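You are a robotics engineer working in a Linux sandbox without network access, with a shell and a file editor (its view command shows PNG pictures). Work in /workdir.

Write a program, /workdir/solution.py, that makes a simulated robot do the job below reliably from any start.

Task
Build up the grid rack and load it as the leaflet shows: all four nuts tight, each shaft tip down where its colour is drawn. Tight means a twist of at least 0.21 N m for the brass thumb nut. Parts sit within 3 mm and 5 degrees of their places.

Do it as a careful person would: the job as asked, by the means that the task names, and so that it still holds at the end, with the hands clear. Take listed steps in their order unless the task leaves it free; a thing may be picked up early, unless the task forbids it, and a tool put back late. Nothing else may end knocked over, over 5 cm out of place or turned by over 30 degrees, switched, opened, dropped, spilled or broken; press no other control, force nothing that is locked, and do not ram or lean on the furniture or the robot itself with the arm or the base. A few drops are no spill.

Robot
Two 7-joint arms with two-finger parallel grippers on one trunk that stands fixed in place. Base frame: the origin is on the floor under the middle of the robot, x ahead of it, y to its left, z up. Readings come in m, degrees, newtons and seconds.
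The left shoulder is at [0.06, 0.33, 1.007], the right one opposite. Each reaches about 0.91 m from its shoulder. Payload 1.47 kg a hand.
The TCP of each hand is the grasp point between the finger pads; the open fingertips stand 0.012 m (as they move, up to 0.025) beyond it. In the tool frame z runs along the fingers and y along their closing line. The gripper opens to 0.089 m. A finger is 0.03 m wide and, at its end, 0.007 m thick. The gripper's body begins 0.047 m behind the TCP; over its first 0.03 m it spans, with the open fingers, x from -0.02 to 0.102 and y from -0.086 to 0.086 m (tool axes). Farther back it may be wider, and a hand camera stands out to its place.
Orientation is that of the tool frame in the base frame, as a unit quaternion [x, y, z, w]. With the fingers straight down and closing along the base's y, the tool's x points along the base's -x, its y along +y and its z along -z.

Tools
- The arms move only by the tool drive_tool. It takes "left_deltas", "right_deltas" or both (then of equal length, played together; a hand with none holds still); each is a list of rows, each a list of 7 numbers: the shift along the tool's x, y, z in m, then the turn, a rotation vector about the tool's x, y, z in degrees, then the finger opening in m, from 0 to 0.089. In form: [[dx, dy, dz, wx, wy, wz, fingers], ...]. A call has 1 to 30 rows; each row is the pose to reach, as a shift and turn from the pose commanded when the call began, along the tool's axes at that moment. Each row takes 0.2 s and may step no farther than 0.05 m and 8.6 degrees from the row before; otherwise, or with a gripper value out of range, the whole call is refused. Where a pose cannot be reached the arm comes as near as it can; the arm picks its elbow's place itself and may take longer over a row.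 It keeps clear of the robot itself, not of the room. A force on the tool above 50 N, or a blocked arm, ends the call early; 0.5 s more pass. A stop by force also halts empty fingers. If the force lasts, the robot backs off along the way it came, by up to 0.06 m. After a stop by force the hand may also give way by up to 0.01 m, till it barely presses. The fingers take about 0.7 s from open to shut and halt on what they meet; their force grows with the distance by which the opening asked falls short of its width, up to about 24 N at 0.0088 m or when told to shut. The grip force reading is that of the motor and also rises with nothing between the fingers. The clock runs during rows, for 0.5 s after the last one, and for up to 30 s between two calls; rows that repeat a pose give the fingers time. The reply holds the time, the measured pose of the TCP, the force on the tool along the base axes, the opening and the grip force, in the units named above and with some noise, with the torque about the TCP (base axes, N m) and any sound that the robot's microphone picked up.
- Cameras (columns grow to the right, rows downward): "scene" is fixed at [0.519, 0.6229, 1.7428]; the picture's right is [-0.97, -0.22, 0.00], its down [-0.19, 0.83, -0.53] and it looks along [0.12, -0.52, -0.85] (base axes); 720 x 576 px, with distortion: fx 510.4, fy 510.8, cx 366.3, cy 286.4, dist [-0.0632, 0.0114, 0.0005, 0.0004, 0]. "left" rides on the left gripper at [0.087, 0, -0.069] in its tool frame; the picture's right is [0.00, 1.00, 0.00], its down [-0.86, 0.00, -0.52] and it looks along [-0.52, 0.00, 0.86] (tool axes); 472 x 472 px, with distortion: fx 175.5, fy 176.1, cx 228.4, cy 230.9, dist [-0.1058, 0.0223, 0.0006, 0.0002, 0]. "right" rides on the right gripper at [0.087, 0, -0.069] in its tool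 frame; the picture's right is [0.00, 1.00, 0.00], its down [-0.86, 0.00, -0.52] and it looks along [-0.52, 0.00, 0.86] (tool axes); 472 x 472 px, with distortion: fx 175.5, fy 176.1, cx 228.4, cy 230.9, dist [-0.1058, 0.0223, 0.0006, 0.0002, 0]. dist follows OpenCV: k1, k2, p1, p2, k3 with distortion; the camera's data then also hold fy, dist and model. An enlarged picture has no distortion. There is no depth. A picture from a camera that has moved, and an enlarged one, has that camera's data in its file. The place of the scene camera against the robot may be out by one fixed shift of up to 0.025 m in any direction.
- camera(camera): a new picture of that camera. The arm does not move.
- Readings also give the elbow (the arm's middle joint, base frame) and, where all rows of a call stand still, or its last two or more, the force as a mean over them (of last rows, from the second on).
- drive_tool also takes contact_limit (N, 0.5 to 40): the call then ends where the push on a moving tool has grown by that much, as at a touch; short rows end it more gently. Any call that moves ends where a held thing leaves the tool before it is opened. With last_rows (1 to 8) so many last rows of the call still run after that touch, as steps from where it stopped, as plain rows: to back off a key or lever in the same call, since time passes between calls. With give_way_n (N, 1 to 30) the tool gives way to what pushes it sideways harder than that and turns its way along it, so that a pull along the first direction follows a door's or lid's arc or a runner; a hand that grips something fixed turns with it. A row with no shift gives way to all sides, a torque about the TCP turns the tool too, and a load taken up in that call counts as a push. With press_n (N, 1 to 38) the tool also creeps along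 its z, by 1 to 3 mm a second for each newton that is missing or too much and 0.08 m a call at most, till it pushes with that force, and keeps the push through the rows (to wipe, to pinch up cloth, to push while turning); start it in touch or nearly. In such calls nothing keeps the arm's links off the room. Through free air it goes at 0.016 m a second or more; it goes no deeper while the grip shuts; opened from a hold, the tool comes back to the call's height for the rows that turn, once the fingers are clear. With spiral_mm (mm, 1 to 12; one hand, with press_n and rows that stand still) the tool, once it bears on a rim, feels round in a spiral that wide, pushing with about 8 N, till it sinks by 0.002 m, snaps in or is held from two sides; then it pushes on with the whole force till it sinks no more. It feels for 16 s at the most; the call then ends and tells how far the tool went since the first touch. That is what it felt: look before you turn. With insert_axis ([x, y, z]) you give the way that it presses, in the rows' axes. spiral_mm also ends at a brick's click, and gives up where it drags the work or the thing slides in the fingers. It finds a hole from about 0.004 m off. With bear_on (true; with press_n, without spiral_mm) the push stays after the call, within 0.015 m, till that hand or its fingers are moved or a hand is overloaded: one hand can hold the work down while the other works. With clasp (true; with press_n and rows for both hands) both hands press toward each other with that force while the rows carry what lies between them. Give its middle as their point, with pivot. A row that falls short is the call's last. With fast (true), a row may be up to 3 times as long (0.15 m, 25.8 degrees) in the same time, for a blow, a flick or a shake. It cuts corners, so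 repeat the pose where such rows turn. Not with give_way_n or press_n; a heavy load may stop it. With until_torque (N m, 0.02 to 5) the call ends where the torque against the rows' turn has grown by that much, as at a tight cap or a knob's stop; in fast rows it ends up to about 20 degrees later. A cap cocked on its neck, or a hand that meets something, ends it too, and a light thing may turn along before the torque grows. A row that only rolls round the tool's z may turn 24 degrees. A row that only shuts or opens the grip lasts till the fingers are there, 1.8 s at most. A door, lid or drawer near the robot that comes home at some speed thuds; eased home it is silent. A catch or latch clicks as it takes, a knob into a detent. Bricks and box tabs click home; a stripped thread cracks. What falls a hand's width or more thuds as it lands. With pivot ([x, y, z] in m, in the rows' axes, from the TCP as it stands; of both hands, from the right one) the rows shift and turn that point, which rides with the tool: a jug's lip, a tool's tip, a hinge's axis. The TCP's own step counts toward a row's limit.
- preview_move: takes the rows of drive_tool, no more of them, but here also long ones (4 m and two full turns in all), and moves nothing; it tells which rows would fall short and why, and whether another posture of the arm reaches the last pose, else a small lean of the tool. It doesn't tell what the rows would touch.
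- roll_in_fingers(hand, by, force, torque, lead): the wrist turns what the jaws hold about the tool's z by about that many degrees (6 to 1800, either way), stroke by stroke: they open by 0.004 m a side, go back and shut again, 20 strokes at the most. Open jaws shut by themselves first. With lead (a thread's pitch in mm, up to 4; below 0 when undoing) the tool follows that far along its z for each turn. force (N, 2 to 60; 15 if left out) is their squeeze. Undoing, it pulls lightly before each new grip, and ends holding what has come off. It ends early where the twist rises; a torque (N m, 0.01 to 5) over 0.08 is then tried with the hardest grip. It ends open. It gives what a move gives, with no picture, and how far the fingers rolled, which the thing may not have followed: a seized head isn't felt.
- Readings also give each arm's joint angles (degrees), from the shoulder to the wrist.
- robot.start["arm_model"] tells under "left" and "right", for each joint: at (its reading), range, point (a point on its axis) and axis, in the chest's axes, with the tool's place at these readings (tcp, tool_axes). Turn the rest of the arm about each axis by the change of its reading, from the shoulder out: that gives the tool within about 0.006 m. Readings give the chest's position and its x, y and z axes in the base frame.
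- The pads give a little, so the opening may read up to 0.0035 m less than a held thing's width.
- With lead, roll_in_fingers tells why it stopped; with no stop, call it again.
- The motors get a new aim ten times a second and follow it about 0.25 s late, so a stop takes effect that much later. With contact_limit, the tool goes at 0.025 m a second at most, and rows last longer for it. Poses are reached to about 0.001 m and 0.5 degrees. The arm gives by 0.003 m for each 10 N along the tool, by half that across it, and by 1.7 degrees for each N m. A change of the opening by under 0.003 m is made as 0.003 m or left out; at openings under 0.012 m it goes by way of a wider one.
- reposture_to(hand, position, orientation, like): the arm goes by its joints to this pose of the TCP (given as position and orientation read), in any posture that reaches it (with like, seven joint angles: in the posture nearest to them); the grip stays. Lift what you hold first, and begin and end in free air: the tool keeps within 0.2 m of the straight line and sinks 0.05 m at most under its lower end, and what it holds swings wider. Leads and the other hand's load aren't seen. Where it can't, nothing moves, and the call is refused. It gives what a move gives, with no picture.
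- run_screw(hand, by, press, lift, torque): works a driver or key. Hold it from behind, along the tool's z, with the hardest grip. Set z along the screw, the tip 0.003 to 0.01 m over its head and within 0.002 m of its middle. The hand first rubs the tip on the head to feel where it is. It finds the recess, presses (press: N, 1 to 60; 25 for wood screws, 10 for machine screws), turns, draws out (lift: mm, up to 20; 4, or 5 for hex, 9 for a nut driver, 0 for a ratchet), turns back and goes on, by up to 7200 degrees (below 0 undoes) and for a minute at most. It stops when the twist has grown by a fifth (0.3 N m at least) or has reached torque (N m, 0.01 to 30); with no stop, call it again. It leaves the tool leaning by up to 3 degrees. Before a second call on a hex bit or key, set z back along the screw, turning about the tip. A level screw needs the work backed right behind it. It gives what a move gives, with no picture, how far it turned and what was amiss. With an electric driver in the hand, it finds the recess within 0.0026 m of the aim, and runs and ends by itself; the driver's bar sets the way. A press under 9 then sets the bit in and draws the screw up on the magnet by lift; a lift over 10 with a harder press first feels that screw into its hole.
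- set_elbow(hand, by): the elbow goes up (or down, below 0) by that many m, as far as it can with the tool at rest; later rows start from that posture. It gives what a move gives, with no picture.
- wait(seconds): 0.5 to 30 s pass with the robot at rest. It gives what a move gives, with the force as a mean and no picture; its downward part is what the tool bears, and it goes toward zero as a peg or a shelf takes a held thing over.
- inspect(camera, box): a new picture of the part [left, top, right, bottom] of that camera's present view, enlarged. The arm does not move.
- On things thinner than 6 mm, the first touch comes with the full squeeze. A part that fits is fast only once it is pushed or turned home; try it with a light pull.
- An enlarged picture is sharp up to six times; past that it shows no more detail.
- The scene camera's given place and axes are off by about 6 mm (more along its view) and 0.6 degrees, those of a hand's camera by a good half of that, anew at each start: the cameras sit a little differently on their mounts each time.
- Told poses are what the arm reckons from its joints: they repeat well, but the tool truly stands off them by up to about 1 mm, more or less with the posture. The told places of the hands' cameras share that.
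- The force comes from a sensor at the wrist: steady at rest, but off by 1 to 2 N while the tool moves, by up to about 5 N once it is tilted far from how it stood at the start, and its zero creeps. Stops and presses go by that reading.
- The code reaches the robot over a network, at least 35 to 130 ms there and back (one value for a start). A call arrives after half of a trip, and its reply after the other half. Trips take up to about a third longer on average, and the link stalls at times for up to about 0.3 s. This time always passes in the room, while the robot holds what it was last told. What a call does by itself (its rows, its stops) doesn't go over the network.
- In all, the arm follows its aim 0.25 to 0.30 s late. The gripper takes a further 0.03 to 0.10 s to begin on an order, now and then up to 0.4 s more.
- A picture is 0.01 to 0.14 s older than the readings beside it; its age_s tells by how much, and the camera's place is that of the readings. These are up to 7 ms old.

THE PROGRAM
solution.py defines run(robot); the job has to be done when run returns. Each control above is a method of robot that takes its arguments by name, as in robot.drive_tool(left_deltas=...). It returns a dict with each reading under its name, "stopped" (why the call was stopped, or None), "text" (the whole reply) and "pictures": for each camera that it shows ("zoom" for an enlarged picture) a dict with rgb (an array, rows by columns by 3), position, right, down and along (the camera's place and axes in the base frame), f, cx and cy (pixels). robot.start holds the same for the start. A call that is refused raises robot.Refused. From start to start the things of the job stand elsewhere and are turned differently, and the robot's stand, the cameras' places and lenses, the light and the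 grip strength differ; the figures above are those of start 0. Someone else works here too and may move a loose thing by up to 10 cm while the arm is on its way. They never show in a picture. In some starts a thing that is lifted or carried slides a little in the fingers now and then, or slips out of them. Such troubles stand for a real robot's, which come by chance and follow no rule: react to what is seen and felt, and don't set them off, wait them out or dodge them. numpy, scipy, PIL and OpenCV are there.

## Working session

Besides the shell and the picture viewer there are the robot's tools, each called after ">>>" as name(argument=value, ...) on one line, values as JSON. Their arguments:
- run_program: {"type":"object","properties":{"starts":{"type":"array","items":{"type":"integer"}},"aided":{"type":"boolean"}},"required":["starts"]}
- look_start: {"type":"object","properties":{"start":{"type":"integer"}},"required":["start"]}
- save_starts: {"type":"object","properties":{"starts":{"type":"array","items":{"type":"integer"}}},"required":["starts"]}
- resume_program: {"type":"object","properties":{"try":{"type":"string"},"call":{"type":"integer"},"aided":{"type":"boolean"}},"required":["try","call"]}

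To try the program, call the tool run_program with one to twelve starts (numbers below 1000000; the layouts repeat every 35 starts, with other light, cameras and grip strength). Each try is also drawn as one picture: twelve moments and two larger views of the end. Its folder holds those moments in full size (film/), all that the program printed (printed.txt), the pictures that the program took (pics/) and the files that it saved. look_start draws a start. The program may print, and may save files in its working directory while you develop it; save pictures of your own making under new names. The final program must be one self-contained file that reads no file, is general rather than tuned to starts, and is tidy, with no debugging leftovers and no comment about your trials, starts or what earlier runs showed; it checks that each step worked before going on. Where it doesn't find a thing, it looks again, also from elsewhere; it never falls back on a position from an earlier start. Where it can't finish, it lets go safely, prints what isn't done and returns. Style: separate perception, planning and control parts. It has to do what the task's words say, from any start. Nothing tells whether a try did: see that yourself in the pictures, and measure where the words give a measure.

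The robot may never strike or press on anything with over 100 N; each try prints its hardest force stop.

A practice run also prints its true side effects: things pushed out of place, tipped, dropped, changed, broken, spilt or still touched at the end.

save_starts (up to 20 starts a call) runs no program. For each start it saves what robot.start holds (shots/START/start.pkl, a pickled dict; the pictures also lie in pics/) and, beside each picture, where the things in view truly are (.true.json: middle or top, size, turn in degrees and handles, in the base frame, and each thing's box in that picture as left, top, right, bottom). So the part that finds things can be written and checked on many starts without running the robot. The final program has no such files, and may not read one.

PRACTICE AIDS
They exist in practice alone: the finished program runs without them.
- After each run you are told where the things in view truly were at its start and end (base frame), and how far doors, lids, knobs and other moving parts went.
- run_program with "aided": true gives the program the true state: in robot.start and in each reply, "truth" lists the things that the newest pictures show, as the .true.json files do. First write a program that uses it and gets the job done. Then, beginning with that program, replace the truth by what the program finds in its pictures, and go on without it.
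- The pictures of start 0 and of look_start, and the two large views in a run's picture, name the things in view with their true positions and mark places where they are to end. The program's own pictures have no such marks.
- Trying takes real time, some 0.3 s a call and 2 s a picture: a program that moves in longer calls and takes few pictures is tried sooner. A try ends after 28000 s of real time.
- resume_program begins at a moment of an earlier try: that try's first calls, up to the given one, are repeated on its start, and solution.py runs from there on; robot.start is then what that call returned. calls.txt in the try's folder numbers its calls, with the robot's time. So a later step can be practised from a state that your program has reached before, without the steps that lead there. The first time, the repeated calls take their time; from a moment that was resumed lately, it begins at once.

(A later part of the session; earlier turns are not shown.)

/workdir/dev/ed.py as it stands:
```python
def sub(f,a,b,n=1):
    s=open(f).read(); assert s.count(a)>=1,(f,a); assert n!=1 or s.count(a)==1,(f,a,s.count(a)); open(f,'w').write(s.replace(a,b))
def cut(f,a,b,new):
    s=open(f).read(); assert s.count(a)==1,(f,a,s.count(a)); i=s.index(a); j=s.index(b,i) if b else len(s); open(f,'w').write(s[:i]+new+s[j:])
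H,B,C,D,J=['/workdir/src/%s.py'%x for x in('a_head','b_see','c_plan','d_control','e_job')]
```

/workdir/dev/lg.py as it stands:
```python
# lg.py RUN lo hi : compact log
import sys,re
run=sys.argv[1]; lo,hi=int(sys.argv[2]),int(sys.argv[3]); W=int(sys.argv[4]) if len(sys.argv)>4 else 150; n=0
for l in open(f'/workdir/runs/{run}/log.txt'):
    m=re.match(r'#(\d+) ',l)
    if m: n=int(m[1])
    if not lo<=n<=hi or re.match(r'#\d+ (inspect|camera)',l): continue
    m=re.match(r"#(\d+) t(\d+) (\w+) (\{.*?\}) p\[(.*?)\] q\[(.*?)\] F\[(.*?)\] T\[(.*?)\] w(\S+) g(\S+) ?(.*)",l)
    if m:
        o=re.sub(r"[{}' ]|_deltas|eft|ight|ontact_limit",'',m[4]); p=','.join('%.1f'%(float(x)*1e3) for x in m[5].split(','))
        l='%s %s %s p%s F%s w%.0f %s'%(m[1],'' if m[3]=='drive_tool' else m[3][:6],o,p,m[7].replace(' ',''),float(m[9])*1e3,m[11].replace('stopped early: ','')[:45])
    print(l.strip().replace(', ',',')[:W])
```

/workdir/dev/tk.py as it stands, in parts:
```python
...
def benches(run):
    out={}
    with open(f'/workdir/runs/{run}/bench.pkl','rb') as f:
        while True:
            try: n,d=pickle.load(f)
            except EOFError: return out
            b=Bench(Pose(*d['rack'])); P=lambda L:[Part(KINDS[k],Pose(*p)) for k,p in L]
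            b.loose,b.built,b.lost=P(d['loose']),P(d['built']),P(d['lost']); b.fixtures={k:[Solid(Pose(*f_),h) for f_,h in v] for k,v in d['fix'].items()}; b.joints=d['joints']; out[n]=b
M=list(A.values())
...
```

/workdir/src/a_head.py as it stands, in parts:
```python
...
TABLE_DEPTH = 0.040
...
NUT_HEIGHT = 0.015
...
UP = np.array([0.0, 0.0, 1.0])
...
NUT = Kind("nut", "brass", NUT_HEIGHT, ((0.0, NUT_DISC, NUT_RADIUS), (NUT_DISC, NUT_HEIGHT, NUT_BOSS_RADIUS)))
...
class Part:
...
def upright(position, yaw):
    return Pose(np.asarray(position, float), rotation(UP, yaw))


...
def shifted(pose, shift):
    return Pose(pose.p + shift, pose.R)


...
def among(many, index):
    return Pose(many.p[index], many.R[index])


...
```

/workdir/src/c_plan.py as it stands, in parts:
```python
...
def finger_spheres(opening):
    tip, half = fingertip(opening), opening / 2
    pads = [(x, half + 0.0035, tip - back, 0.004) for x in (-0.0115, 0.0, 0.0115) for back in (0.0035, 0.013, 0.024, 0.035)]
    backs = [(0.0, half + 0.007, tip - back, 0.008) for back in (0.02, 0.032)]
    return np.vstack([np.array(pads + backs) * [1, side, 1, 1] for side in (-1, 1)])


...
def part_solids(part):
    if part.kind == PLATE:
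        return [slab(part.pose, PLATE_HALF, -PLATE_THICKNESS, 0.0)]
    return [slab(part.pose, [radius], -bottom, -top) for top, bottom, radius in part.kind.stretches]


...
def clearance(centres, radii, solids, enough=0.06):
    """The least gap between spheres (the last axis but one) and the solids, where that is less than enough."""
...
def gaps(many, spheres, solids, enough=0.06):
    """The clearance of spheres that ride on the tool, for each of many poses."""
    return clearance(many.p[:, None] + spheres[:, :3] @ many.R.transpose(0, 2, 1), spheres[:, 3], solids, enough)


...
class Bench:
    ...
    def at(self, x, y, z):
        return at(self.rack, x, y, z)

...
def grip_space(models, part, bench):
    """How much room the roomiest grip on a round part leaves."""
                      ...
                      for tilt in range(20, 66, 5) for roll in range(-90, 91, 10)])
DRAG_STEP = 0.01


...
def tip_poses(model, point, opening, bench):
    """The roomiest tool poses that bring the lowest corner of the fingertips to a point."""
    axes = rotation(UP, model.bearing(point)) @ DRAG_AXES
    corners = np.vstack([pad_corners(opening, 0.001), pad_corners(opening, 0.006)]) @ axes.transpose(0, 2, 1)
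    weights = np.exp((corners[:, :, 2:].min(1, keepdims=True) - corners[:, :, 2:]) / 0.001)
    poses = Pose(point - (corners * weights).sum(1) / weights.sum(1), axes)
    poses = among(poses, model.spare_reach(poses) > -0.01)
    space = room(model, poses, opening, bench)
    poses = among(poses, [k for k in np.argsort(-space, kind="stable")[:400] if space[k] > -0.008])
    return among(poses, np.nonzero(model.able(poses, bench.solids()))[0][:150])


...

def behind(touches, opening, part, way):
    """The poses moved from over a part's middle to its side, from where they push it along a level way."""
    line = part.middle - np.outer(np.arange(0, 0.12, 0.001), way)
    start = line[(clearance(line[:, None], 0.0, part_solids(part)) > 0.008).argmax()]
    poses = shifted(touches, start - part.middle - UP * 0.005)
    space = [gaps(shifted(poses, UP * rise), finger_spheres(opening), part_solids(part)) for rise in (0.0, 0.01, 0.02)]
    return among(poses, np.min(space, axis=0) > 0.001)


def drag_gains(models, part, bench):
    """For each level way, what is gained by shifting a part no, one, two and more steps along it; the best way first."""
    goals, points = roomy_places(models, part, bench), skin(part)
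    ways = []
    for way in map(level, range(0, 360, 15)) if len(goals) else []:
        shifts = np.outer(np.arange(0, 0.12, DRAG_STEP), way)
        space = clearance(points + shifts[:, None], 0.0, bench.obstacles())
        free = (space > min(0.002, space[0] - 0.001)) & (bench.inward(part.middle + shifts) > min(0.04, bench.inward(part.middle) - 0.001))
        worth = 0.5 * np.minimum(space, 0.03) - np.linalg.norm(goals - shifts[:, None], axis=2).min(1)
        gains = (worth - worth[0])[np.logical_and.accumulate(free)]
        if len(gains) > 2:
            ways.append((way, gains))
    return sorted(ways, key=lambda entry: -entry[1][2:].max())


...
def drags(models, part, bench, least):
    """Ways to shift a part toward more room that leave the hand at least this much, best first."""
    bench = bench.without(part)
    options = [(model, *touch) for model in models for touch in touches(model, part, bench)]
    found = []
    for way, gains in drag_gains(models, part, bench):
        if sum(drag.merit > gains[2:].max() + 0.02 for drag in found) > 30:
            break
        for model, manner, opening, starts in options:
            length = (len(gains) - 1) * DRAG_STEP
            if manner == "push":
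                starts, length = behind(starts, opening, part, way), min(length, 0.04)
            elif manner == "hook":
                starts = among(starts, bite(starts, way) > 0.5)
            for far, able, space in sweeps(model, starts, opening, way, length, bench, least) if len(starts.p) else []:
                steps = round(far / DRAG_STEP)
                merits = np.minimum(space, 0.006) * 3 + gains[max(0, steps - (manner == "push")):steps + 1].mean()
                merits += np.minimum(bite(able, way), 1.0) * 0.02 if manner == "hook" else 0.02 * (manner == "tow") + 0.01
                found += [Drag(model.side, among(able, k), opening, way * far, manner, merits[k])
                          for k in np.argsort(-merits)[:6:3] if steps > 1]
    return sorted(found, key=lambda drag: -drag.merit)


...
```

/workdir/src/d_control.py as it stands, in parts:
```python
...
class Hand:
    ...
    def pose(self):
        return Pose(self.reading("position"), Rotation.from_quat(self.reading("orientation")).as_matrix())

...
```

>>> run_program(starts=[158,193,228], aided=true)

```text
start 158: the program ran to its end; ended at 638 s after 221 calls; force stops 5, the hardest at 63 N; side effects: none; picture: runs/031_start158/film.png
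truly, at the start (base frame, m): grid plate middle [0.73, 0.36, 0.763], turned -90.0 degrees; tall spacer middle [0.582, 0.437, 0.799], turned -90.0 degrees; tall spacer middle [0.582, 0.372, 0.799], turned -90.0 degrees; tall spacer middle [0.582, 0.307, 0.799], turned -90.0 degrees; tall spacer middle [0.582, 0.242, 0.799], turned -90.0 degrees; red banded shaft middle [0.66, -0.19, 0.78], turned 0.0 degrees; blue banded shaft middle [0.66, -0.248, 0.78], turned 0.0 degrees; blue banded shaft middle [0.66, -0.306, 0.78], turned 0.0 degrees; red banded shaft middle [0.66, -0.364, 0.78], turned 0.0 degrees; blue banded shaft middle [0.66, -0.422, 0.78], turned 0.0 degrees; red banded shaft middle [0.66, -0.48, 0.78], turned 0.0 degrees; brass thumb nut middle [0.568, 0.128, 0.747], turned 133.0 degrees; brass thumb nut middle [0.572, 0.07, 0.747], turned 138.0 degrees; brass thumb nut middle [0.83, 0.13, 0.748], turned -48.0 degrees; brass thumb nut middle [0.796, -0.264, 0.747], turned -98.0 degrees
truly, at the end (base frame, m): grid plate middle [0.73, 0.36, 0.763], turned -90.0 degrees; tall spacer middle [0.582, 0.437, 0.799], turned -90.0 degrees; tall spacer middle [0.582, 0.372, 0.799], turned -90.0 degrees; tall spacer middle [0.582, 0.307, 0.799], turned -90.0 degrees; tall spacer middle [0.582, 0.242, 0.799], turned -90.0 degrees; red banded shaft middle [0.66, -0.19, 0.78], turned 0.0 degrees; blue banded shaft middle [0.66, -0.248, 0.78], turned 0.0 degrees; blue banded shaft middle [0.66, -0.306, 0.78], turned 0.0 degrees; red banded shaft middle [0.66, -0.364, 0.78], turned 0.0 degrees; blue banded shaft middle [0.66, -0.422, 0.78], turned 0.0 degrees; red banded shaft middle [0.66, -0.48, 0.78], turned 0.0 degrees; brass thumb nut middle [0.568, 0.128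, 0.747], turned 133.0 degrees; brass thumb nut middle [0.572, 0.07, 0.747], turned 138.0 degrees; brass thumb nut middle [0.87, 0.205, 0.747], turned -70.0 degrees; brass thumb nut middle [0.796, -0.264, 0.747], turned -98.0 degrees
end 0

start 193: the program ran to its end; ended at 958 s after 358 calls; force stops 0; side effects: none; picture: runs/031_start193/film.png
truly, at the start (base frame, m): grid plate middle [0.73, 0.36, 0.763], turned -90.0 degrees; tall spacer middle [0.582, 0.437, 0.799], turned -90.0 degrees; tall spacer middle [0.582, 0.372, 0.799], turned -90.0 degrees; tall spacer middle [0.582, 0.307, 0.799], turned -90.0 degrees; tall spacer middle [0.582, 0.242, 0.799], turned -90.0 degrees; red banded shaft middle [0.66, -0.19, 0.78], turned 0.0 degrees; blue banded shaft middle [0.66, -0.248, 0.78], turned 0.0 degrees; blue banded shaft middle [0.66, -0.306, 0.78], turned 0.0 degrees; red banded shaft middle [0.66, -0.364, 0.78], turned 0.0 degrees; blue banded shaft middle [0.66, -0.422, 0.78], turned 0.0 degrees; red banded shaft middle [0.66, -0.48, 0.78], turned 0.0 degrees; brass thumb nut middle [0.568, 0.128, 0.747], turned 133.0 degrees; brass thumb nut middle [0.572, 0.07, 0.747], turned 138.0 degrees; brass thumb nut middle [0.83, 0.13, 0.748], turned -48.0 degrees; brass thumb nut middle [0.796, -0.264, 0.747], turned -98.0 degrees
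truly, at the end (base frame, m): grid plate middle [0.727, 0.366, 0.763], turned -88.0 degrees; tall spacer middle [0.582, 0.437, 0.799], turned -90.0 degrees; tall spacer middle [0.582, 0.372, 0.799], turned -90.0 degrees; tall spacer middle [0.582, 0.307, 0.799], turned -90.0 degrees; tall spacer middle [0.582, 0.242, 0.799], turned -90.0 degrees; red banded shaft middle [0.66, -0.19, 0.78], turned 0.0 degrees; blue banded shaft middle [0.66, -0.248, 0.78], turned 0.0 degrees; blue banded shaft middle [0.66, -0.306, 0.78], turned 0.0 degrees; red banded shaft middle [0.66, -0.364, 0.78], turned 0.0 degrees; blue banded shaft middle [0.66, -0.422, 0.78], turned 0.0 degrees; red banded shaft middle [0.66, -0.48, 0.78], turned 0.0 degrees; brass thumb nut middle [0.568, 0.128, 0.747], turned 133.0 degrees; brass thumb nut middle [0.572, 0.07, 0.747], turned 138.0 degrees; brass thumb nut middle [0.868, 0.184, 0.747], turned -74.0 degrees; brass thumb nut middle [0.796, -0.264, 0.747], turned -98.0 degrees
end 0

start 228: the program ran to its end; ended at 3762 s after 1497 calls; force stops 5, the hardest at 61 N; side effects: none; picture: runs/031_start228/film.png
truly, at the start (base frame, m): grid plate middle [0.73, 0.36, 0.763], turned -90.0 degrees; tall spacer middle [0.582, 0.437, 0.799], turned -90.0 degrees; tall spacer middle [0.582, 0.372, 0.799], turned -90.0 degrees; tall spacer middle [0.582, 0.307, 0.799], turned -90.0 degrees; tall spacer middle [0.582, 0.242, 0.799], turned -90.0 degrees; red banded shaft middle [0.66, -0.19, 0.78], turned 0.0 degrees; blue banded shaft middle [0.66, -0.248, 0.78], turned 0.0 degrees; blue banded shaft middle [0.66, -0.306, 0.78], turned 0.0 degrees; red banded shaft middle [0.66, -0.364, 0.78], turned 0.0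 degrees; blue banded shaft middle [0.66, -0.422, 0.78], turned 0.0 degrees; red banded shaft middle [0.66, -0.48, 0.78], turned 0.0 degrees; brass thumb nut middle [0.568, 0.128, 0.747], turned 133.0 degrees; brass thumb nut middle [0.572, 0.07, 0.747], turned 138.0 degrees; brass thumb nut middle [0.83, 0.13, 0.748], turned -48.0 degrees; brass thumb nut middle [0.796, -0.264, 0.747], turned -98.0 degrees
truly, at the end (base frame, m): grid plate middle [0.73, 0.36, 0.763], turned -90.0 degrees; tall spacer middle [0.582, 0.437, 0.799], turned -90.0 degrees; tall spacer middle [0.582, 0.372, 0.799], turned -90.0 degrees; tall spacer middle [0.582, 0.307, 0.799], turned -90.0 degrees; tall spacer middle [0.582, 0.242, 0.799], turned -90.0 degrees; red banded shaft middle [0.66, -0.19, 0.78], turned 0.0 degrees; blue banded shaft middle [0.66, -0.248, 0.78], turned 0.0 degrees; blue banded shaft middle [0.66, -0.306, 0.78], turned 0.0 degrees; red banded shaft middle [0.66, -0.364, 0.78], turned 0.0 degrees; blue banded shaft middle [0.66, -0.422, 0.78], turned 0.0 degrees; red banded shaft middle [0.66, -0.48, 0.78], turned 0.0 degrees; brass thumb nut middle [0.568, 0.128, 0.747], turned 133.0 degrees; brass thumb nut middle [0.572, 0.07, 0.747], turned 138.0 degrees; brass thumb nut middle [0.573, 0.006, 0.747], turned -87.0 degrees; brass thumb nut middle [0.796, -0.264, 0.747], turned -98.0 degrees
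end 0
```

```bash
cd /workdir; cat > dev/dg.py <<'EOF'
# dg.py RUN : drags in short
import sys,re,subprocess
run=sys.argv[1]; L=subprocess.run(['python3','/workdir/dev/lg.py',run,sys.argv[2],sys.argv[3],'175'],capture_output=True,text=True).stdout.split('\n')
last=None
for l in L:
    l=re.sub(r'stops so far: (\d+),the hardest at \d+ N( \|)?',r'S\1',l); l=re.sub(r'insert_axis:\[.*?\]','',l).replace('ax[0.0,0.0,1.0]','')
    if l.startswith('T '):
        if l!=last: print(l)
        last=l
    elif l.startswith(('== drag','!!','== pick')) or re.search(r',c:|press|stoppe',l): print(l[:125])
EOF
python3 dev/dg.py 031_start158 45 230; echo; python3 dev/dg.py 031_start193 45 200
```

```text
== drag [nut[829.1,131.1,747.9] ]
T thumb nut [0.83,0.13,0.748] yaw -48.0 tilt 3 [0.739,0.757]
50  l:30,c:12.0 p800.3,121.3,868.4 F-0.8,1.0,0.0 w85 stopped in row 25 (left hand): CONTACT
!! drag the left hand did not get where it was sent (stopped in row 25 (left hand): the force on the tool changed by as much 
== drag [nut[829.1,131.1,747.9] ]
56  l:30,c:12.0 p825.8,82.3,848.6 F2.8,-0.7,0.7 w85 stopped in row 27 (left hand): CONTACT
!! drag the left hand did not get where it was sent (stopped in row 27 (left hand): the force on the tool changed by as much 
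== drag [nut[829.1,131.1,747.9] ]
59  l:20,c:12.0 p755.5,150.0,883.5 F-0.2,0.4,-0.2 w89
67  l:14,c:3.0 p793.4,141.2,787.0 F-0.2,-0.2,0.2 w85
68  l:7,c:8.0 p798.2,124.1,788.2 F-3.8,3.1,0.8 w85
70  l:7,c:12.0 p798.1,124.8,819.3 F-0.4,-0.5,-0.1 w85
72  l:27,c:12.0 p742.9,152.5,1034.4 F-0.2,0.3,-0.3 w89
T thumb nut [0.831,0.119,0.748] yaw -53.0 tilt 3 [0.739,0.756]
== drag [nut[831.7,120.4,747.9] ]
90  l:17,c:3.0 p804.0,148.3,785.7 F1.0,0.3,0.2 w85 stopped in row 17 (left hand): CONTACT
91  l:4,c:3.0 p804.6,147.5,785.2 F0.0,0.7,1.0 w85 stopped in row 4 (left hand): CONTACT
92  l:9,press_n:5.0,,c:15.0 p808.0,158.7,782.9 F-4.9,-5.8,5.0 w86
93  l:7,c:12.0 p806.8,160.2,784.2 F0.1,0.6,1.4 w85 stopped in row 2 (left hand): CONTACT
94  l:13 p802.0,163.7,790.5 F15.9,-4.0,-5.5 w86 S1 stoppe
95  l:14 p801.6,165.0,790.6 F14.2,-2.8,-6.0 w89 S2 stoppe
96  l:29,c:12.0 p801.3,165.2,790.8 F11.9,-2.7,-4.3 w89 S2 stoppe
!! seek the left hand did not get where it was sent (stopped in row 1 (left hand): the force on the tool changed by as much a
97  l:10 p798.8,163.9,795.7 F0.4,-1.1,-0.5 w89 S3 stoppe
T thumb nut [0.832,0.133,0.748] yaw -50.0 tilt 3 [0.739,0.756]
== drag [nut[833.4,134.4,747.9] ]
120  l:15,c:3.0 p844.2,156.4,785.7 F0.2,-0.5,-0.3 w45 S3
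121  l:7,c:8.0 p844.5,136.6,786.2 F0.2,-0.4,-0.3 w45 S3
123  l:7,c:12.0 p835.6,138.9,814.1 F5.0,-1.0,0.8 w45 S3 stoppe
124  l:1 p835.0,140.3,830.7 F-0.1,-0.5,0.3 w45 S4 stoppe
125  l:27,c:12.0 p747.4,157.2,1033.7 F0.1,-0.1,-0.6 w89 S4
T thumb nut [0.832,0.119,0.748] yaw -58.0 tilt 3 [0.739,0.756]
== drag [nut[833.3,120.8,747.9] ]
147  l:17,c:3.0 p832.5,114.1,785.0 F2.2,-0.2,-0.4 w12 S4 stoppe
148  l:8,press_n:5.0,,c:15.0 p839.1,120.0,783.7 F-0.8,-0.5,0.8 w12 S5
149  l:7,c:12.0 p839.4,119.6,813.7 F0.4,0.0,-0.8 w12 S5
150  l:28,c:12.0 p837.8,107.0,821.8 F6.2,-4.7,-2.1 w88 S5 stoppe
!! seek the left hand did not get where it was sent (stopped in row 2 (left hand): the force on the tool changed by as much a
153  l:22,c:12.0 p749.2,147.3,1037.0 F0.0,-0.3,-0.5 w89 S5
T thumb nut [0.839,0.125,0.747] yaw -61.0 tilt 0 [0.74,0.755]
== drag [nut[840.6,127.1,747.9] ]
173  l:30,c:12.0 p844.6,140.5,810.4 F0.5,-0.3,-0.3 w12 S5
174  l:1,c:12.0 p844.6,140.6,810.4 F0.6,-0.4,-0.3 w12 S5
178  l:18,c:3.0 p845.1,141.5,782.4 F0.0,-1.1,1.0 w11 S5 stoppe
179  l:15,press_n:5.0,,c:15.0 p857.2,186.5,775.2 F0.4,-3.0,5.1 w12 left hand out of reach,approached as
180  l:7,c:12.0 p847.4,189.3,801.2 F0.3,-0.7,-0.4 w12 S5
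T thumb nut [0.846,0.161,0.747] yaw -70.0 tilt 0 [0.74,0.755]
== drag [nut[847.8,162.4,747.9] ]
202  l:18,c:3.0 p848.0,172.9,780.7 F0.4,-1.0,0.3 w12 S5 stoppe
203  l:3,c:3.0 p847.5,172.9,780.4 F0.4,-1.1,2.1 w12 S5
204  l:14,press_n:5.0,,c:15.0 p873.0,215.8,780.4 F-2.3,-1.6,6.0 w12 S5
205  l:7,c:12.0 p872.0,216.2,805.2 F0.4,-0.4,-0.5 w12 S5
T thumb nut [0.87,0.205,0.747] yaw -70.0 tilt 0 [0.74,0.755]

== drag [nut[828.7,128.7,746.6] ]
T thumb nut [0.83,0.13,0.748] yaw -48.0 tilt 3 [0.739,0.757]
50  l:30,c:12.0 p788.4,123.6,863.7 F-1.0,1.2,2.1 w85 stopped in row 26 (left hand): CONTACT
!! drag the left hand did not get where it was sent (stopped in row 26 (left hand): the force on the tool changed by as much 
== drag [nut[828.7,128.7,746.6] ]
56  l:30,c:12.0 p825.3,81.9,850.7 F4.2,-2.0,0.4 w85 stopped in row 27 (left hand): CONTACT
!! drag the left hand did not get where it was sent (stopped in row 27 (left hand): the force on the tool changed by as much 
== drag [nut[828.7,128.7,746.6] ]
63  l:30,c:12.0 p787.4,135.2,831.4 F1.2,0.2,0.2 w85
64  l:5,c:12.0 p787.6,135.4,816.1 F0.7,0.5,-0.5 w85
68  l:14,c:3.0 p787.1,136.9,786.3 F0.5,0.5,-0.1 w85
69  l:7,c:8.0 p795.1,122.7,786.8 F-0.5,0.9,-0.4 w85 stopped in row 7 (left hand): CONTACT
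70  l:2,c:8.0 p795.4,122.9,786.9 F0.2,0.9,-0.4 w85 stopped in row 2 (left hand): CONTACT
71  l:2,c:8.0 p795.1,122.7,786.3 F0.5,0.6,-0.1 w85 stopped in row 2 (left hand): CONTACT
73  l:7,c:12.0 p795.0,122.6,816.1 F-0.2,2.0,-1.3 w85
75  l:28,c:12.0 p743.4,149.1,1033.7 F0.9,0.0,0.0 w89
T thumb nut [0.833,0.118,0.748] yaw -55.0 tilt 3 [0.739,0.756]
== drag [nut[832.9,117.6,746.6] ]
96  l:18,c:3.0 p843.6,99.3,790.8 F1.7,-0.2,0.7 w45 stopped in row 12 (left hand): CONTACT
97  l:9,press_n:5.0,,c:15.0 p847.0,109.0,788.5 F0.0,1.7,3.0 w45 stopped in row 9 (left hand): CONTACT
98  l:7,c:12.0 p837.8,109.5,817.9 F0.5,0.0,0.4 w45
100  l:30,c:12.0 p837.9,106.4,855.9 F1.5,-3.6,1.0 w89 stopped in row 2 (left hand): CONTACT
!! seek the left hand did not get where it was sent (stopped in row 2 (left hand): the force on the tool changed by as much a
103  l:16,c:12.0 p747.8,144.3,1034.5 F0.4,0.1,0.3 w89
== drag [nut[832.8,117.6,746.6] ]
122  l:18,c:3.0 p805.7,145.7,783.8 F0.7,0.1,1.6 w85 stopped in row 18 (left hand): CONTACT
123  l:9,press_n:5.0,,c:15.0 p810.1,156.6,782.3 F-4.6,-7.4,4.2 w85
124  l:7,c:12.0 p806.3,160.7,784.8 F0.2,-0.4,0.6 w85 stopped in row 3 (left hand): CONTACT
126  l:26,c:12.0 p747.1,141.3,1033.8 F0.4,0.0,0.4 w89
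T thumb nut [0.834,0.133,0.747] yaw -54.0 tilt 0 [0.74,0.755]
== drag [nut[834.1,132.5,746.6] ]
148  l:15,c:3.0 p838.6,153.8,784.7 F0.4,0.2,0.0 w44
149  l:7,c:8.0 p843.7,134.6,784.4 F0.7,0.2,0.1 w45
151  l:7,c:12.0 p834.1,139.0,811.1 F1.0,0.1,-0.2 w44 stopped in row 6 (left hand): CONTACT
153  l:30,c:12.0 p746.8,153.3,1032.6 F0.1,-0.1,0.5 w89
T thumb nut [0.839,0.119,0.747] yaw -61.0 tilt 0 [0.74,0.755]
```

```bash
cd /workdir; python3 dev/dg.py 031_start228 45 1500 | grep "^== \|^T \|^!!" | cut -c1-70 | awk '{printf "%s | ", $0; if (NR%3==0) print ""}' | sed 's/thumb nut//g; s/== drag/D/g; s/yaw [-0-9.]* //g; s/\[0.7[0-9]*,0.7[0-9]*\]//g; s/the left hand did not get where it was sent//g' | head -60; python3 dev/dg.py 031_start193 200 400 | grep "^== \|^T \|^!!" | cut -c1-70
```

```text
D [nut[824.2,124.6,745.8] ] | T  [0.83,0.13,0.748] tilt 3  | !! drag  (stopped in row 24 | 
D [nut[824.2,124.6,745.8] ] | T  [0.829,0.114,0.748] tilt 3  | D [nut[828.9,109.8,745.8] ] | 
T  [0.83,0.118,0.748] tilt 3  | D [nut[829.1,114.9,745.8] ] | !! drag  (stopped in row 28 | 
D [nut[829.1,114.9,745.8] ] | !! drag  (stopped in row 23 | D [nut[829.1,114.9,745.8] ] | 
T  [0.837,0.129,0.747] tilt 0  | D [nut[836.6,124.8,745.8] ] | T  [0.844,0.11,0.747] tilt 0  | 
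D [nut[843.7,106.9,745.8] ] | T  [0.852,0.093,0.747] tilt 0  | D [nut[851.1,89.4,745.8] ] | 
!! seek  (stopped in row 3  | T  [0.846,0.111,0.747] tilt 0  | D [nut[844.8,107.3,745.8] ] | 
T  [0.849,0.092,0.747] tilt 0  | D [nut[848.7,88.2,745.8] ] | T  [0.853,0.111,0.747] tilt 0  | 
D [nut[853.0,107.6,745.8] ] | T  [0.839,0.097,0.747] tilt 0  | D [nut[839.1,93.8,745.8] ] | 
T  [0.848,0.113,0.747] tilt 0  | D [nut[847.3,110.3,745.8] ] | T  [0.841,0.094,0.747] tilt 0  | 
D [nut[840.4,90.5,745.8] ] | !! seek  (stopped in row 2  | !! seek  (stopped in row 1  | 
T  [0.842,0.108,0.747] tilt 0  | D [nut[841.2,105.1,745.8] ] | T  [0.84,0.09,0.747] tilt 0  | 
D [nut[840.2,86.4,745.8] ] | !! seek  (stopped in row 2  | T  [0.857,0.1,0.747] tilt 0  | 
D [nut[856.0,96.6,745.8] ] | T  [0.851,0.079,0.747] tilt 0  | D [nut[850.4,75.5,745.8] ] | 
!! seek  (stopped in row 5  | T  [0.841,0.109,0.747] tilt 0  | D [nut[840.7,105.0,745.8] ] | 
T  [0.839,0.09,0.747] tilt 0  | D [nut[838.4,86.4,745.8] ] | T  [0.852,0.114,0.747] tilt 0  | 
D [nut[851.8,110.7,745.8] ] | T  [0.838,0.1,0.747] tilt 0  | D [nut[837.7,96.9,745.8] ] | 
T  [0.842,0.081,0.747] tilt 0  | D [nut[840.8,78.2,745.8] ] | !! seek  (stopped in row 2  | 
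T  [0.863,0.101,0.747] tilt 0  | D [nut[862.2,97.9,745.8] ] | T  [0.853,0.083,0.747] tilt 0  | 
== pick [nut[852.2,79.4,745.8]  G(left P([848.9,78.8,770.2] z[0.565,0. | T  [0.573,0.006,0.747] tilt 0  | T thumb nut [0.839,0.119,0.747] yaw -61.0 tilt 0 [0.74,0.755]
== drag [nut[838.8,118.4,746.6] ]
!! drag the left hand did not get where it was sent (stopped in row 26
== drag [nut[838.8,118.4,746.6] ]
T thumb nut [0.837,0.1,0.747] yaw -62.0 tilt 0 [0.74,0.755]
== drag [nut[836.6,99.5,746.6] ]
T thumb nut [0.844,0.118,0.747] yaw -66.0 tilt 0 [0.74,0.755]
== drag [nut[844.2,117.5,746.6] ]
T thumb nut [0.839,0.184,0.747] yaw -74.0 tilt 0 [0.74,0.755]
== drag [nut[839.7,183.7,746.6] ]
T thumb nut [0.868,0.184,0.747] yaw -74.0 tilt 0 [0.74,0.755]
```

```bash
cd /workdir; cat > dev/t32.py <<'EOF'
exec(open('/workdir/dev/tk.py').read())
import sys
B=benches('031_start228'); b=B[sorted(B)[4]]; print(b.rack.p)
others=[p for p in b.loose if not(p.kind==NUT and p.pose.p[0]>.8 and p.pose.p[1]>0)]
xs=np.arange(.11,.171,.01); ys=np.arange(.22,-.01,-.015)
part=int(sys.argv[1])
for y in ys[part::2]:
    row=[]
    for x in xs:
        p=Part(NUT,upright(b.at(x,y,-TABLE_DEPTH+NUT_HEIGHT),0)); b.loose=others+[p]
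        row.append('%4.0f'%(max(-.009,grip_space(M[:1],p,b))*1e3))
    print('%4.0f'%(y*1e3),' '.join(row),flush=True)
EOF
export OMP_NUM_THREADS=1; (timeout 280 python3 dev/t32.py 0 > /tmp/a.txt & timeout 280 python3 dev/t32.py 1 >/tmp/b.txt; wait); cat /tmp/a.txt /tmp/b.txt | sort -n -r; python3 dev/lg.py 031_start228 290 345 150 | grep -v ">> measure\|^T "
```

```text
 220    1   10   15   15   15   15   15
 205    4   11   15   15   15   15   15
 190    6   10   15   15   15   15   15
 175    1    5   11   15   15   15   15
 160   -9    2    9   15   12   10   10
 145   -9   -9    6    7    6    5   -9
 130   -9   -9   -9    1   -9   -9   -9
 115   -9   -9   -9   -9   -9   -9   -9
 100   -9   -9   -9   -9   -9   -9   -9
  85   -9   -9   -9   -9   -9   -9   -9
  70   -9   -9   -9   -9   -9   -9   -9
  55   -9   -9    1    3   -9   -9   -9
  40   -9    4   -9   -9   -9   -9   -9
  25   -9    0    4   -9   -9   -9   -9
  10   -9    4   -9   -9   -9   -9   -9
[0.7191 0.0265 0.7783]
[0.7191 0.0265 0.7783]
  -5   -9    2    5   -9   -9   -9   -9
290  l:12 p687.3,-9.7,921.6 F1.8,-1.9,0.5 w88 stops so far: 1,the hardest at 50 N
292  l:9 p688.1,-9.5,1078.1 F2.2,-1.8,0.9 w88 stops so far: 1,the hardest at 50 N
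293 repost hand:l p772.0,292.1,1078.2 F0.9,-0.9,-1.2 w88 stops so far: 1,the hardest at 50 N
294  l:8 p771.8,291.4,921.3 F1.0,-0.5,-1.3 w88 stops so far: 1,the hardest at 50 N
>> examine  -> nut[852.9,107.9,745.8] ax[0.0,0.0,1.0] 11.1s
296  l:13 p756.4,289.3,1032.6 F1.0,-0.7,-0.2 w88 stops so far: 1,the hardest at 50 N
298  l:11 p728.3,159.3,987.3 F1.6,-1.6,0.1 w88 stops so far: 1,the hardest at 50 N
300  l:18 p743.6,420.2,987.0 F0.8,-0.5,-0.9 w88 stops so far: 1,the hardest at 50 N
302  l:12 p764.7,132.4,997.8 F1.2,-0.5,-0.4 w88 stops so far: 1,the hardest at 50 N
304  l:12 p682.2,-7.3,921.8 F1.9,-1.8,0.5 w88 stops so far: 1,the hardest at 50 N
306  l:9 p680.8,-7.9,1078.6 F2.0,-2.1,0.6 w88 stops so far: 1,the hardest at 50 N
307 repost hand:l p765.8,294.3,1078.3 F0.6,-0.5,-1.4 w88 stops so far: 1,the hardest at 50 N
308  l:8 p766.8,293.4,921.1 F1.1,-0.7,-1.2 w88 stops so far: 1,the hardest at 50 N
>> examine  -> nut[853.0,108.0,745.8] ax[0.0,0.0,1.0] 5.5s
310  l:13 p539.6,72.0,1031.9 F1.1,-0.1,-0.5 w88 stops so far: 1,the hardest at 50 N
312  l:11 p461.1,-34.2,987.1 F1.8,-1.6,0.4 w88 stops so far: 1,the hardest at 50 N
314  l:7 p461.4,-36.3,1078.0 F2.1,-0.9,0.4 w88 stops so far: 1,the hardest at 50 N
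315 repost hand:l p584.6,195.7,1077.9 F0.7,-0.8,-1.4 w88 stops so far: 1,the hardest at 50 N
316  l:6 p584.7,195.6,986.7 F0.9,-0.4,-1.1 w88 stops so far: 1,the hardest at 50 N
318  l:13 p770.9,126.9,995.6 F1.0,-0.7,-0.1 w88 stops so far: 1,the hardest at 50 N
320  l:12 p687.9,-12.6,917.8 F2.1,-2.0,0.7 w88 stops so far: 1,the hardest at 50 N
322  l:9 p686.0,-13.3,1078.6 F2.1,-1.9,0.8 w88 stops so far: 1,the hardest at 50 N
323 repost hand:l p773.1,289.3,1077.7 F1.1,-0.6,-1.3 w88 stops so far: 1,the hardest at 50 N
324  l:8 p773.6,288.5,918.2 F1.2,-0.6,-1.1 w88 stops so far: 1,the hardest at 50 N
>> examine  -> nut[853.0,107.5,745.8] ax[0.0,0.0,1.0] 7.5s
326  l:13 p536.0,296.0,1032.2 F1.0,-1.0,-0.5 w88 stops so far: 1,the hardest at 50 N
>> examine  -> None 0.2s
328  l:11 p379.4,469.4,1117.2 F0.6,-1.0,0.0 w88 stops so far: 1,the hardest at 50 N
329  r:16 p745.2,-245.5,1032.8 F-0.2,0.2,-0.2 w89 stops so far: 1,the hardest at 50 N
>> examine  -> None 0.3s
331  r:10 p526.7,-247.4,1031.9 F-0.3,0.1,-0.1 w89 stops so far: 1,the hardest at 50 N
>> examine  -> None 0.2s
333  r:11 p379.7,-470.2,1118.3 F-0.3,0.1,0.0 w89 stops so far: 1,the hardest at 50 N
334  l:15 p772.7,524.0,1028.1 F0.9,-0.9,0.1 w88 stops so far: 1,the hardest at 50 N
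>> examine  -> None 0.3s
336  l:10 p549.0,517.5,1032.8 F1.6,-0.9,-0.2 w88 stops so far: 1,the hardest at 50 N
>> examine  -> None 0.2s
338  l:9 p379.9,469.8,1117.0 F0.7,-0.8,-0.2 w88 stops so far: 1,the hardest at 50 N
339  r:14 p740.6,-479.0,1031.5 F-0.4,0.2,0.0 w89 stops so far: 1,the hardest at 50 N
>> examine  -> None 0.3s
341  r:10 p522.7,-465.6,1033.5 F-0.2,0.2,0.1 w89 stops so far: 1,the hardest at 50 N
>> examine  -> None 0.2s
== rearrange [nut[853.0,107.6,745.8] ax[0.0,0.0,1.0]]
>> workable  -> [None None] 0.0s
== drag [nut[853.0,107.6,745.8] ax[0.0,0.0,1.0]]
343  r:8 p379.7,-469.7,1117.6 F-0.2,0.1,-0.2 w89 stops so far: 1,the hardest at 50 N
344  l:19 p778.3,126.8,938.2 F0.9,-0.6,-0.3 w88 stops so far: 1,the hardest at 50 N
345  l:4 p780.0,128.2,940.0 F1.0,-0.5,0.0 w88 stops so far: 1,the hardest at 50 N
```

```bash
cd /workdir; cat > dev/t33.py <<'EOF'
exec(open('/workdir/dev/tk.py').read())
import sys
B=benches('031_start228'); b=B[sorted(B)[4]]
others=[p for p in b.loose if not(p.kind==NUT and p.pose.p[0]>.8 and p.pose.p[1]>0)]
part=int(sys.argv[1])
for y in np.arange(.12,.055,-.01)[part::2]:
    row=[]
    for x in (.11,.12,.13,.14):
        p=Part(NUT,upright(b.at(x,y,-TABLE_DEPTH+NUT_HEIGHT),0)); b.loose=others+[p]; t0=time.time()
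        D=drags(M[:1],p,b,.0015); s=''
        for narrow in (True,False):
            d=next((d for d in D if (d.opening<.05)==narrow),None)
            s+='%-22s'%('-' if d is None else '%s%d(%d,%d)%d'%(d.manner[0],d.opening*1e3,*(d.shift[:2]*1e3),d.merit*1e3))
        row.append(s)
    print('%4.0f'%(y*1e3),'|'.join(row),'%.0f'%(time.time()-t0),flush=True)
EOF
export OMP_NUM_THREADS=1; (timeout 280 python3 dev/t33.py 0 > /tmp/a.txt & timeout 280 python3 dev/t33.py 1 >/tmp/b.txt; wait); cat /tmp/a.txt /tmp/b.txt | sort -n -r | sed 's/     */  /g'
```

```text
 120 p45(14,-14)12  h85(10,38)65  |h12(10,38)71  h85(5,19)50  |h12(25,43)96  h85(0,50)85  |h12(25,43)72  h85(0,50)70  4
 110 p45(5,-19)10  h85(15,25)65  |h12(0,80)80  p85(14,-14)10  |h12(0,50)83  h85(0,50)75  |h45(0,50)80  h85(0,50)80  6
 100 -  -  |h12(0,110)101  -  |h12(-12,48)63  -  |-  -  6
  90 -  -  |-  -  |h45(-5,-19)7  -  |h12(-5,-19)13  -  2
  80 h12(0,-20)6  -  |h12(10,-17)21  -  |h12(0,-20)14  -  |h12(-14,-14)24  -  6
  70 h12(10,17)44  -  |h12(14,14)49  -  |h12(-5,19)43  -  |h12(-9,17)44  -  3
  60 h12(14,14)49  -  |h12(10,17)58  -  |h12(0,20)52  -  |h12(-5,19)49  -  3
```

```bash
cd /workdir; cat > /tmp/e.py <<'EOF'
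exec(open('/workdir/dev/ed.py').read())
cut(C,'def behind(','def drag_gains','''def behind(touches, opening, part, way):
    """The poses moved from over a part's middle to its side, just clear of it, from where they push it along a level way."""
    line = part.middle - np.outer(np.arange(0, 0.12, 0.001), way)
    side = line[(clearance(line[:, None], 0.0, part_solids(part)) > 0.004).argmax()]
    shifts = side - part.middle - UP * 0.002 - np.outer(np.arange(0, 0.025, 0.003), way)
    fingers, solids = finger_spheres(opening), part_solids(part)
    free = np.array([[gaps(shifted(touches, shift + UP * rise), fingers, solids) > 0.002 for rise in (0.0, 0.012)] for shift in shifts]).all(1)
    return among(shifted(touches, shifts[free.argmax(0)]), free.any(0))


''')
EOF
python3 /tmp/e.py; grep -n "def shifted" -A3 src/*.py; export OMP_NUM_THREADS=1; (timeout 280 python3 dev/t33.py 0 > /tmp/a.txt & timeout 280 python3 dev/t33.py 1 >/tmp/b.txt; wait); cat /tmp/a.txt /tmp/b.txt | sort -n -r | sed 's/     */  /g'
```

```text
src/a_head.py:160:def shifted(pose, shift):
src/a_head.py-161-    return Pose(pose.p + shift, pose.R)
src/a_head.py-162-
src/a_head.py-163-
 120 p45(14,-14)15  h85(10,38)65  |h12(10,38)71  h85(5,19)50  |h12(25,43)96  h85(0,50)85  |h12(25,43)72  h85(0,50)70  2
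 110 p12(10,-17)13  h85(15,25)65  |h12(0,80)80  p85(14,-14)7  |h12(0,50)83  h85(0,50)75  |h45(0,50)80  h85(0,50)80  3
 100 -  -  |h12(0,110)101  p85(5,-19)7  |h12(-12,48)63  -  |-  -  3
  90 -  -  |-  -  |h45(-5,-19)7  -  |h12(-5,-19)13  -  3
  80 p12(0,20)28  -  |p12(0,20)34  -  |p12(0,30)38  -  |h12(-14,-14)24  -  4
  70 h12(10,17)44  -  |h12(14,14)49  -  |h12(-5,19)43  -  |h12(-9,17)44  -  4
  60 h12(14,14)49  -  |h12(10,17)58  -  |h12(0,20)52  -  |h12(-5,19)49  -  6
```

```bash
cd /workdir; cat > /tmp/e.py <<'EOF'
exec(open('/workdir/dev/ed.py').read())
sub(C,'DRAG_STEP = 0.01\n','DRAG_STEP = 0.005\nLEAST_DRAG_STEPS = 3\n',1)
sub(C,'if len(gains) > 2:','if len(gains) > LEAST_DRAG_STEPS:',1)
sub(C,'-entry[1][2:].max()','-entry[1][LEAST_DRAG_STEPS:].max()',1)
sub(C,'gains[2:].max() + 0.02','gains[LEAST_DRAG_STEPS:].max() + 0.02',1)
sub(C,'gains[max(0, steps - (manner == "push")):steps + 1].mean()','gains[max(0, steps - (manner == "push"))]',1)
sub(C,'if steps > 1]','if steps >= LEAST_DRAG_STEPS]',1)
sub(C,'kind="stable")[:400] if space[k] > -0.008])','kind="stable")[:600] if space[k] > -0.012])',1)
sub(C,'bench.solids()))[0][:150])','bench.solids()))[0][:300])',1)
EOF
python3 /tmp/e.py; export OMP_NUM_THREADS=1; (timeout 280 python3 dev/t33.py 0 > /tmp/a.txt & timeout 280 python3 dev/t33.py 1 >/tmp/b.txt; wait); cat /tmp/a.txt /tmp/b.txt | sort -n -r | sed 's/     */  /g'
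```

```text
 120 -  h85(9,33)65  |h12(11,43)72  p85(24,24)50  |h12(25,43)96  h85(0,50)85  |h45(0,50)71  h85(0,50)70  5
 110 p45(3,-14)16  h85(11,43)67  |h12(0,80)80  -  |h12(0,50)83  h85(0,50)75  |h45(0,50)80  h85(0,50)80  4
 100 p12(3,-14)9  p85(3,-14)10  |h12(0,110)101  p85(7,-12)14  |h12(-12,21)38  -  |p12(0,-15)11  -  8
  90 p12(0,15)24  -  |p12(3,14)26  -  |h45(-3,-14)14  -  |h12(-3,-14)17  -  8
  80 p12(0,25)31  -  |h45(3,14)42  -  |h45(-3,14)39  -  |h12(-10,10)39  -  7
  70 h12(10,17)44  -  |h12(10,10)52  h85(3,14)40  |h12(-3,14)44  -  |h12(-7,12)45  -  6
  60 h12(12,21)52  -  |h12(12,21)61  -  |h12(0,20)52  -  |h12(-6,24)52  -  8
```

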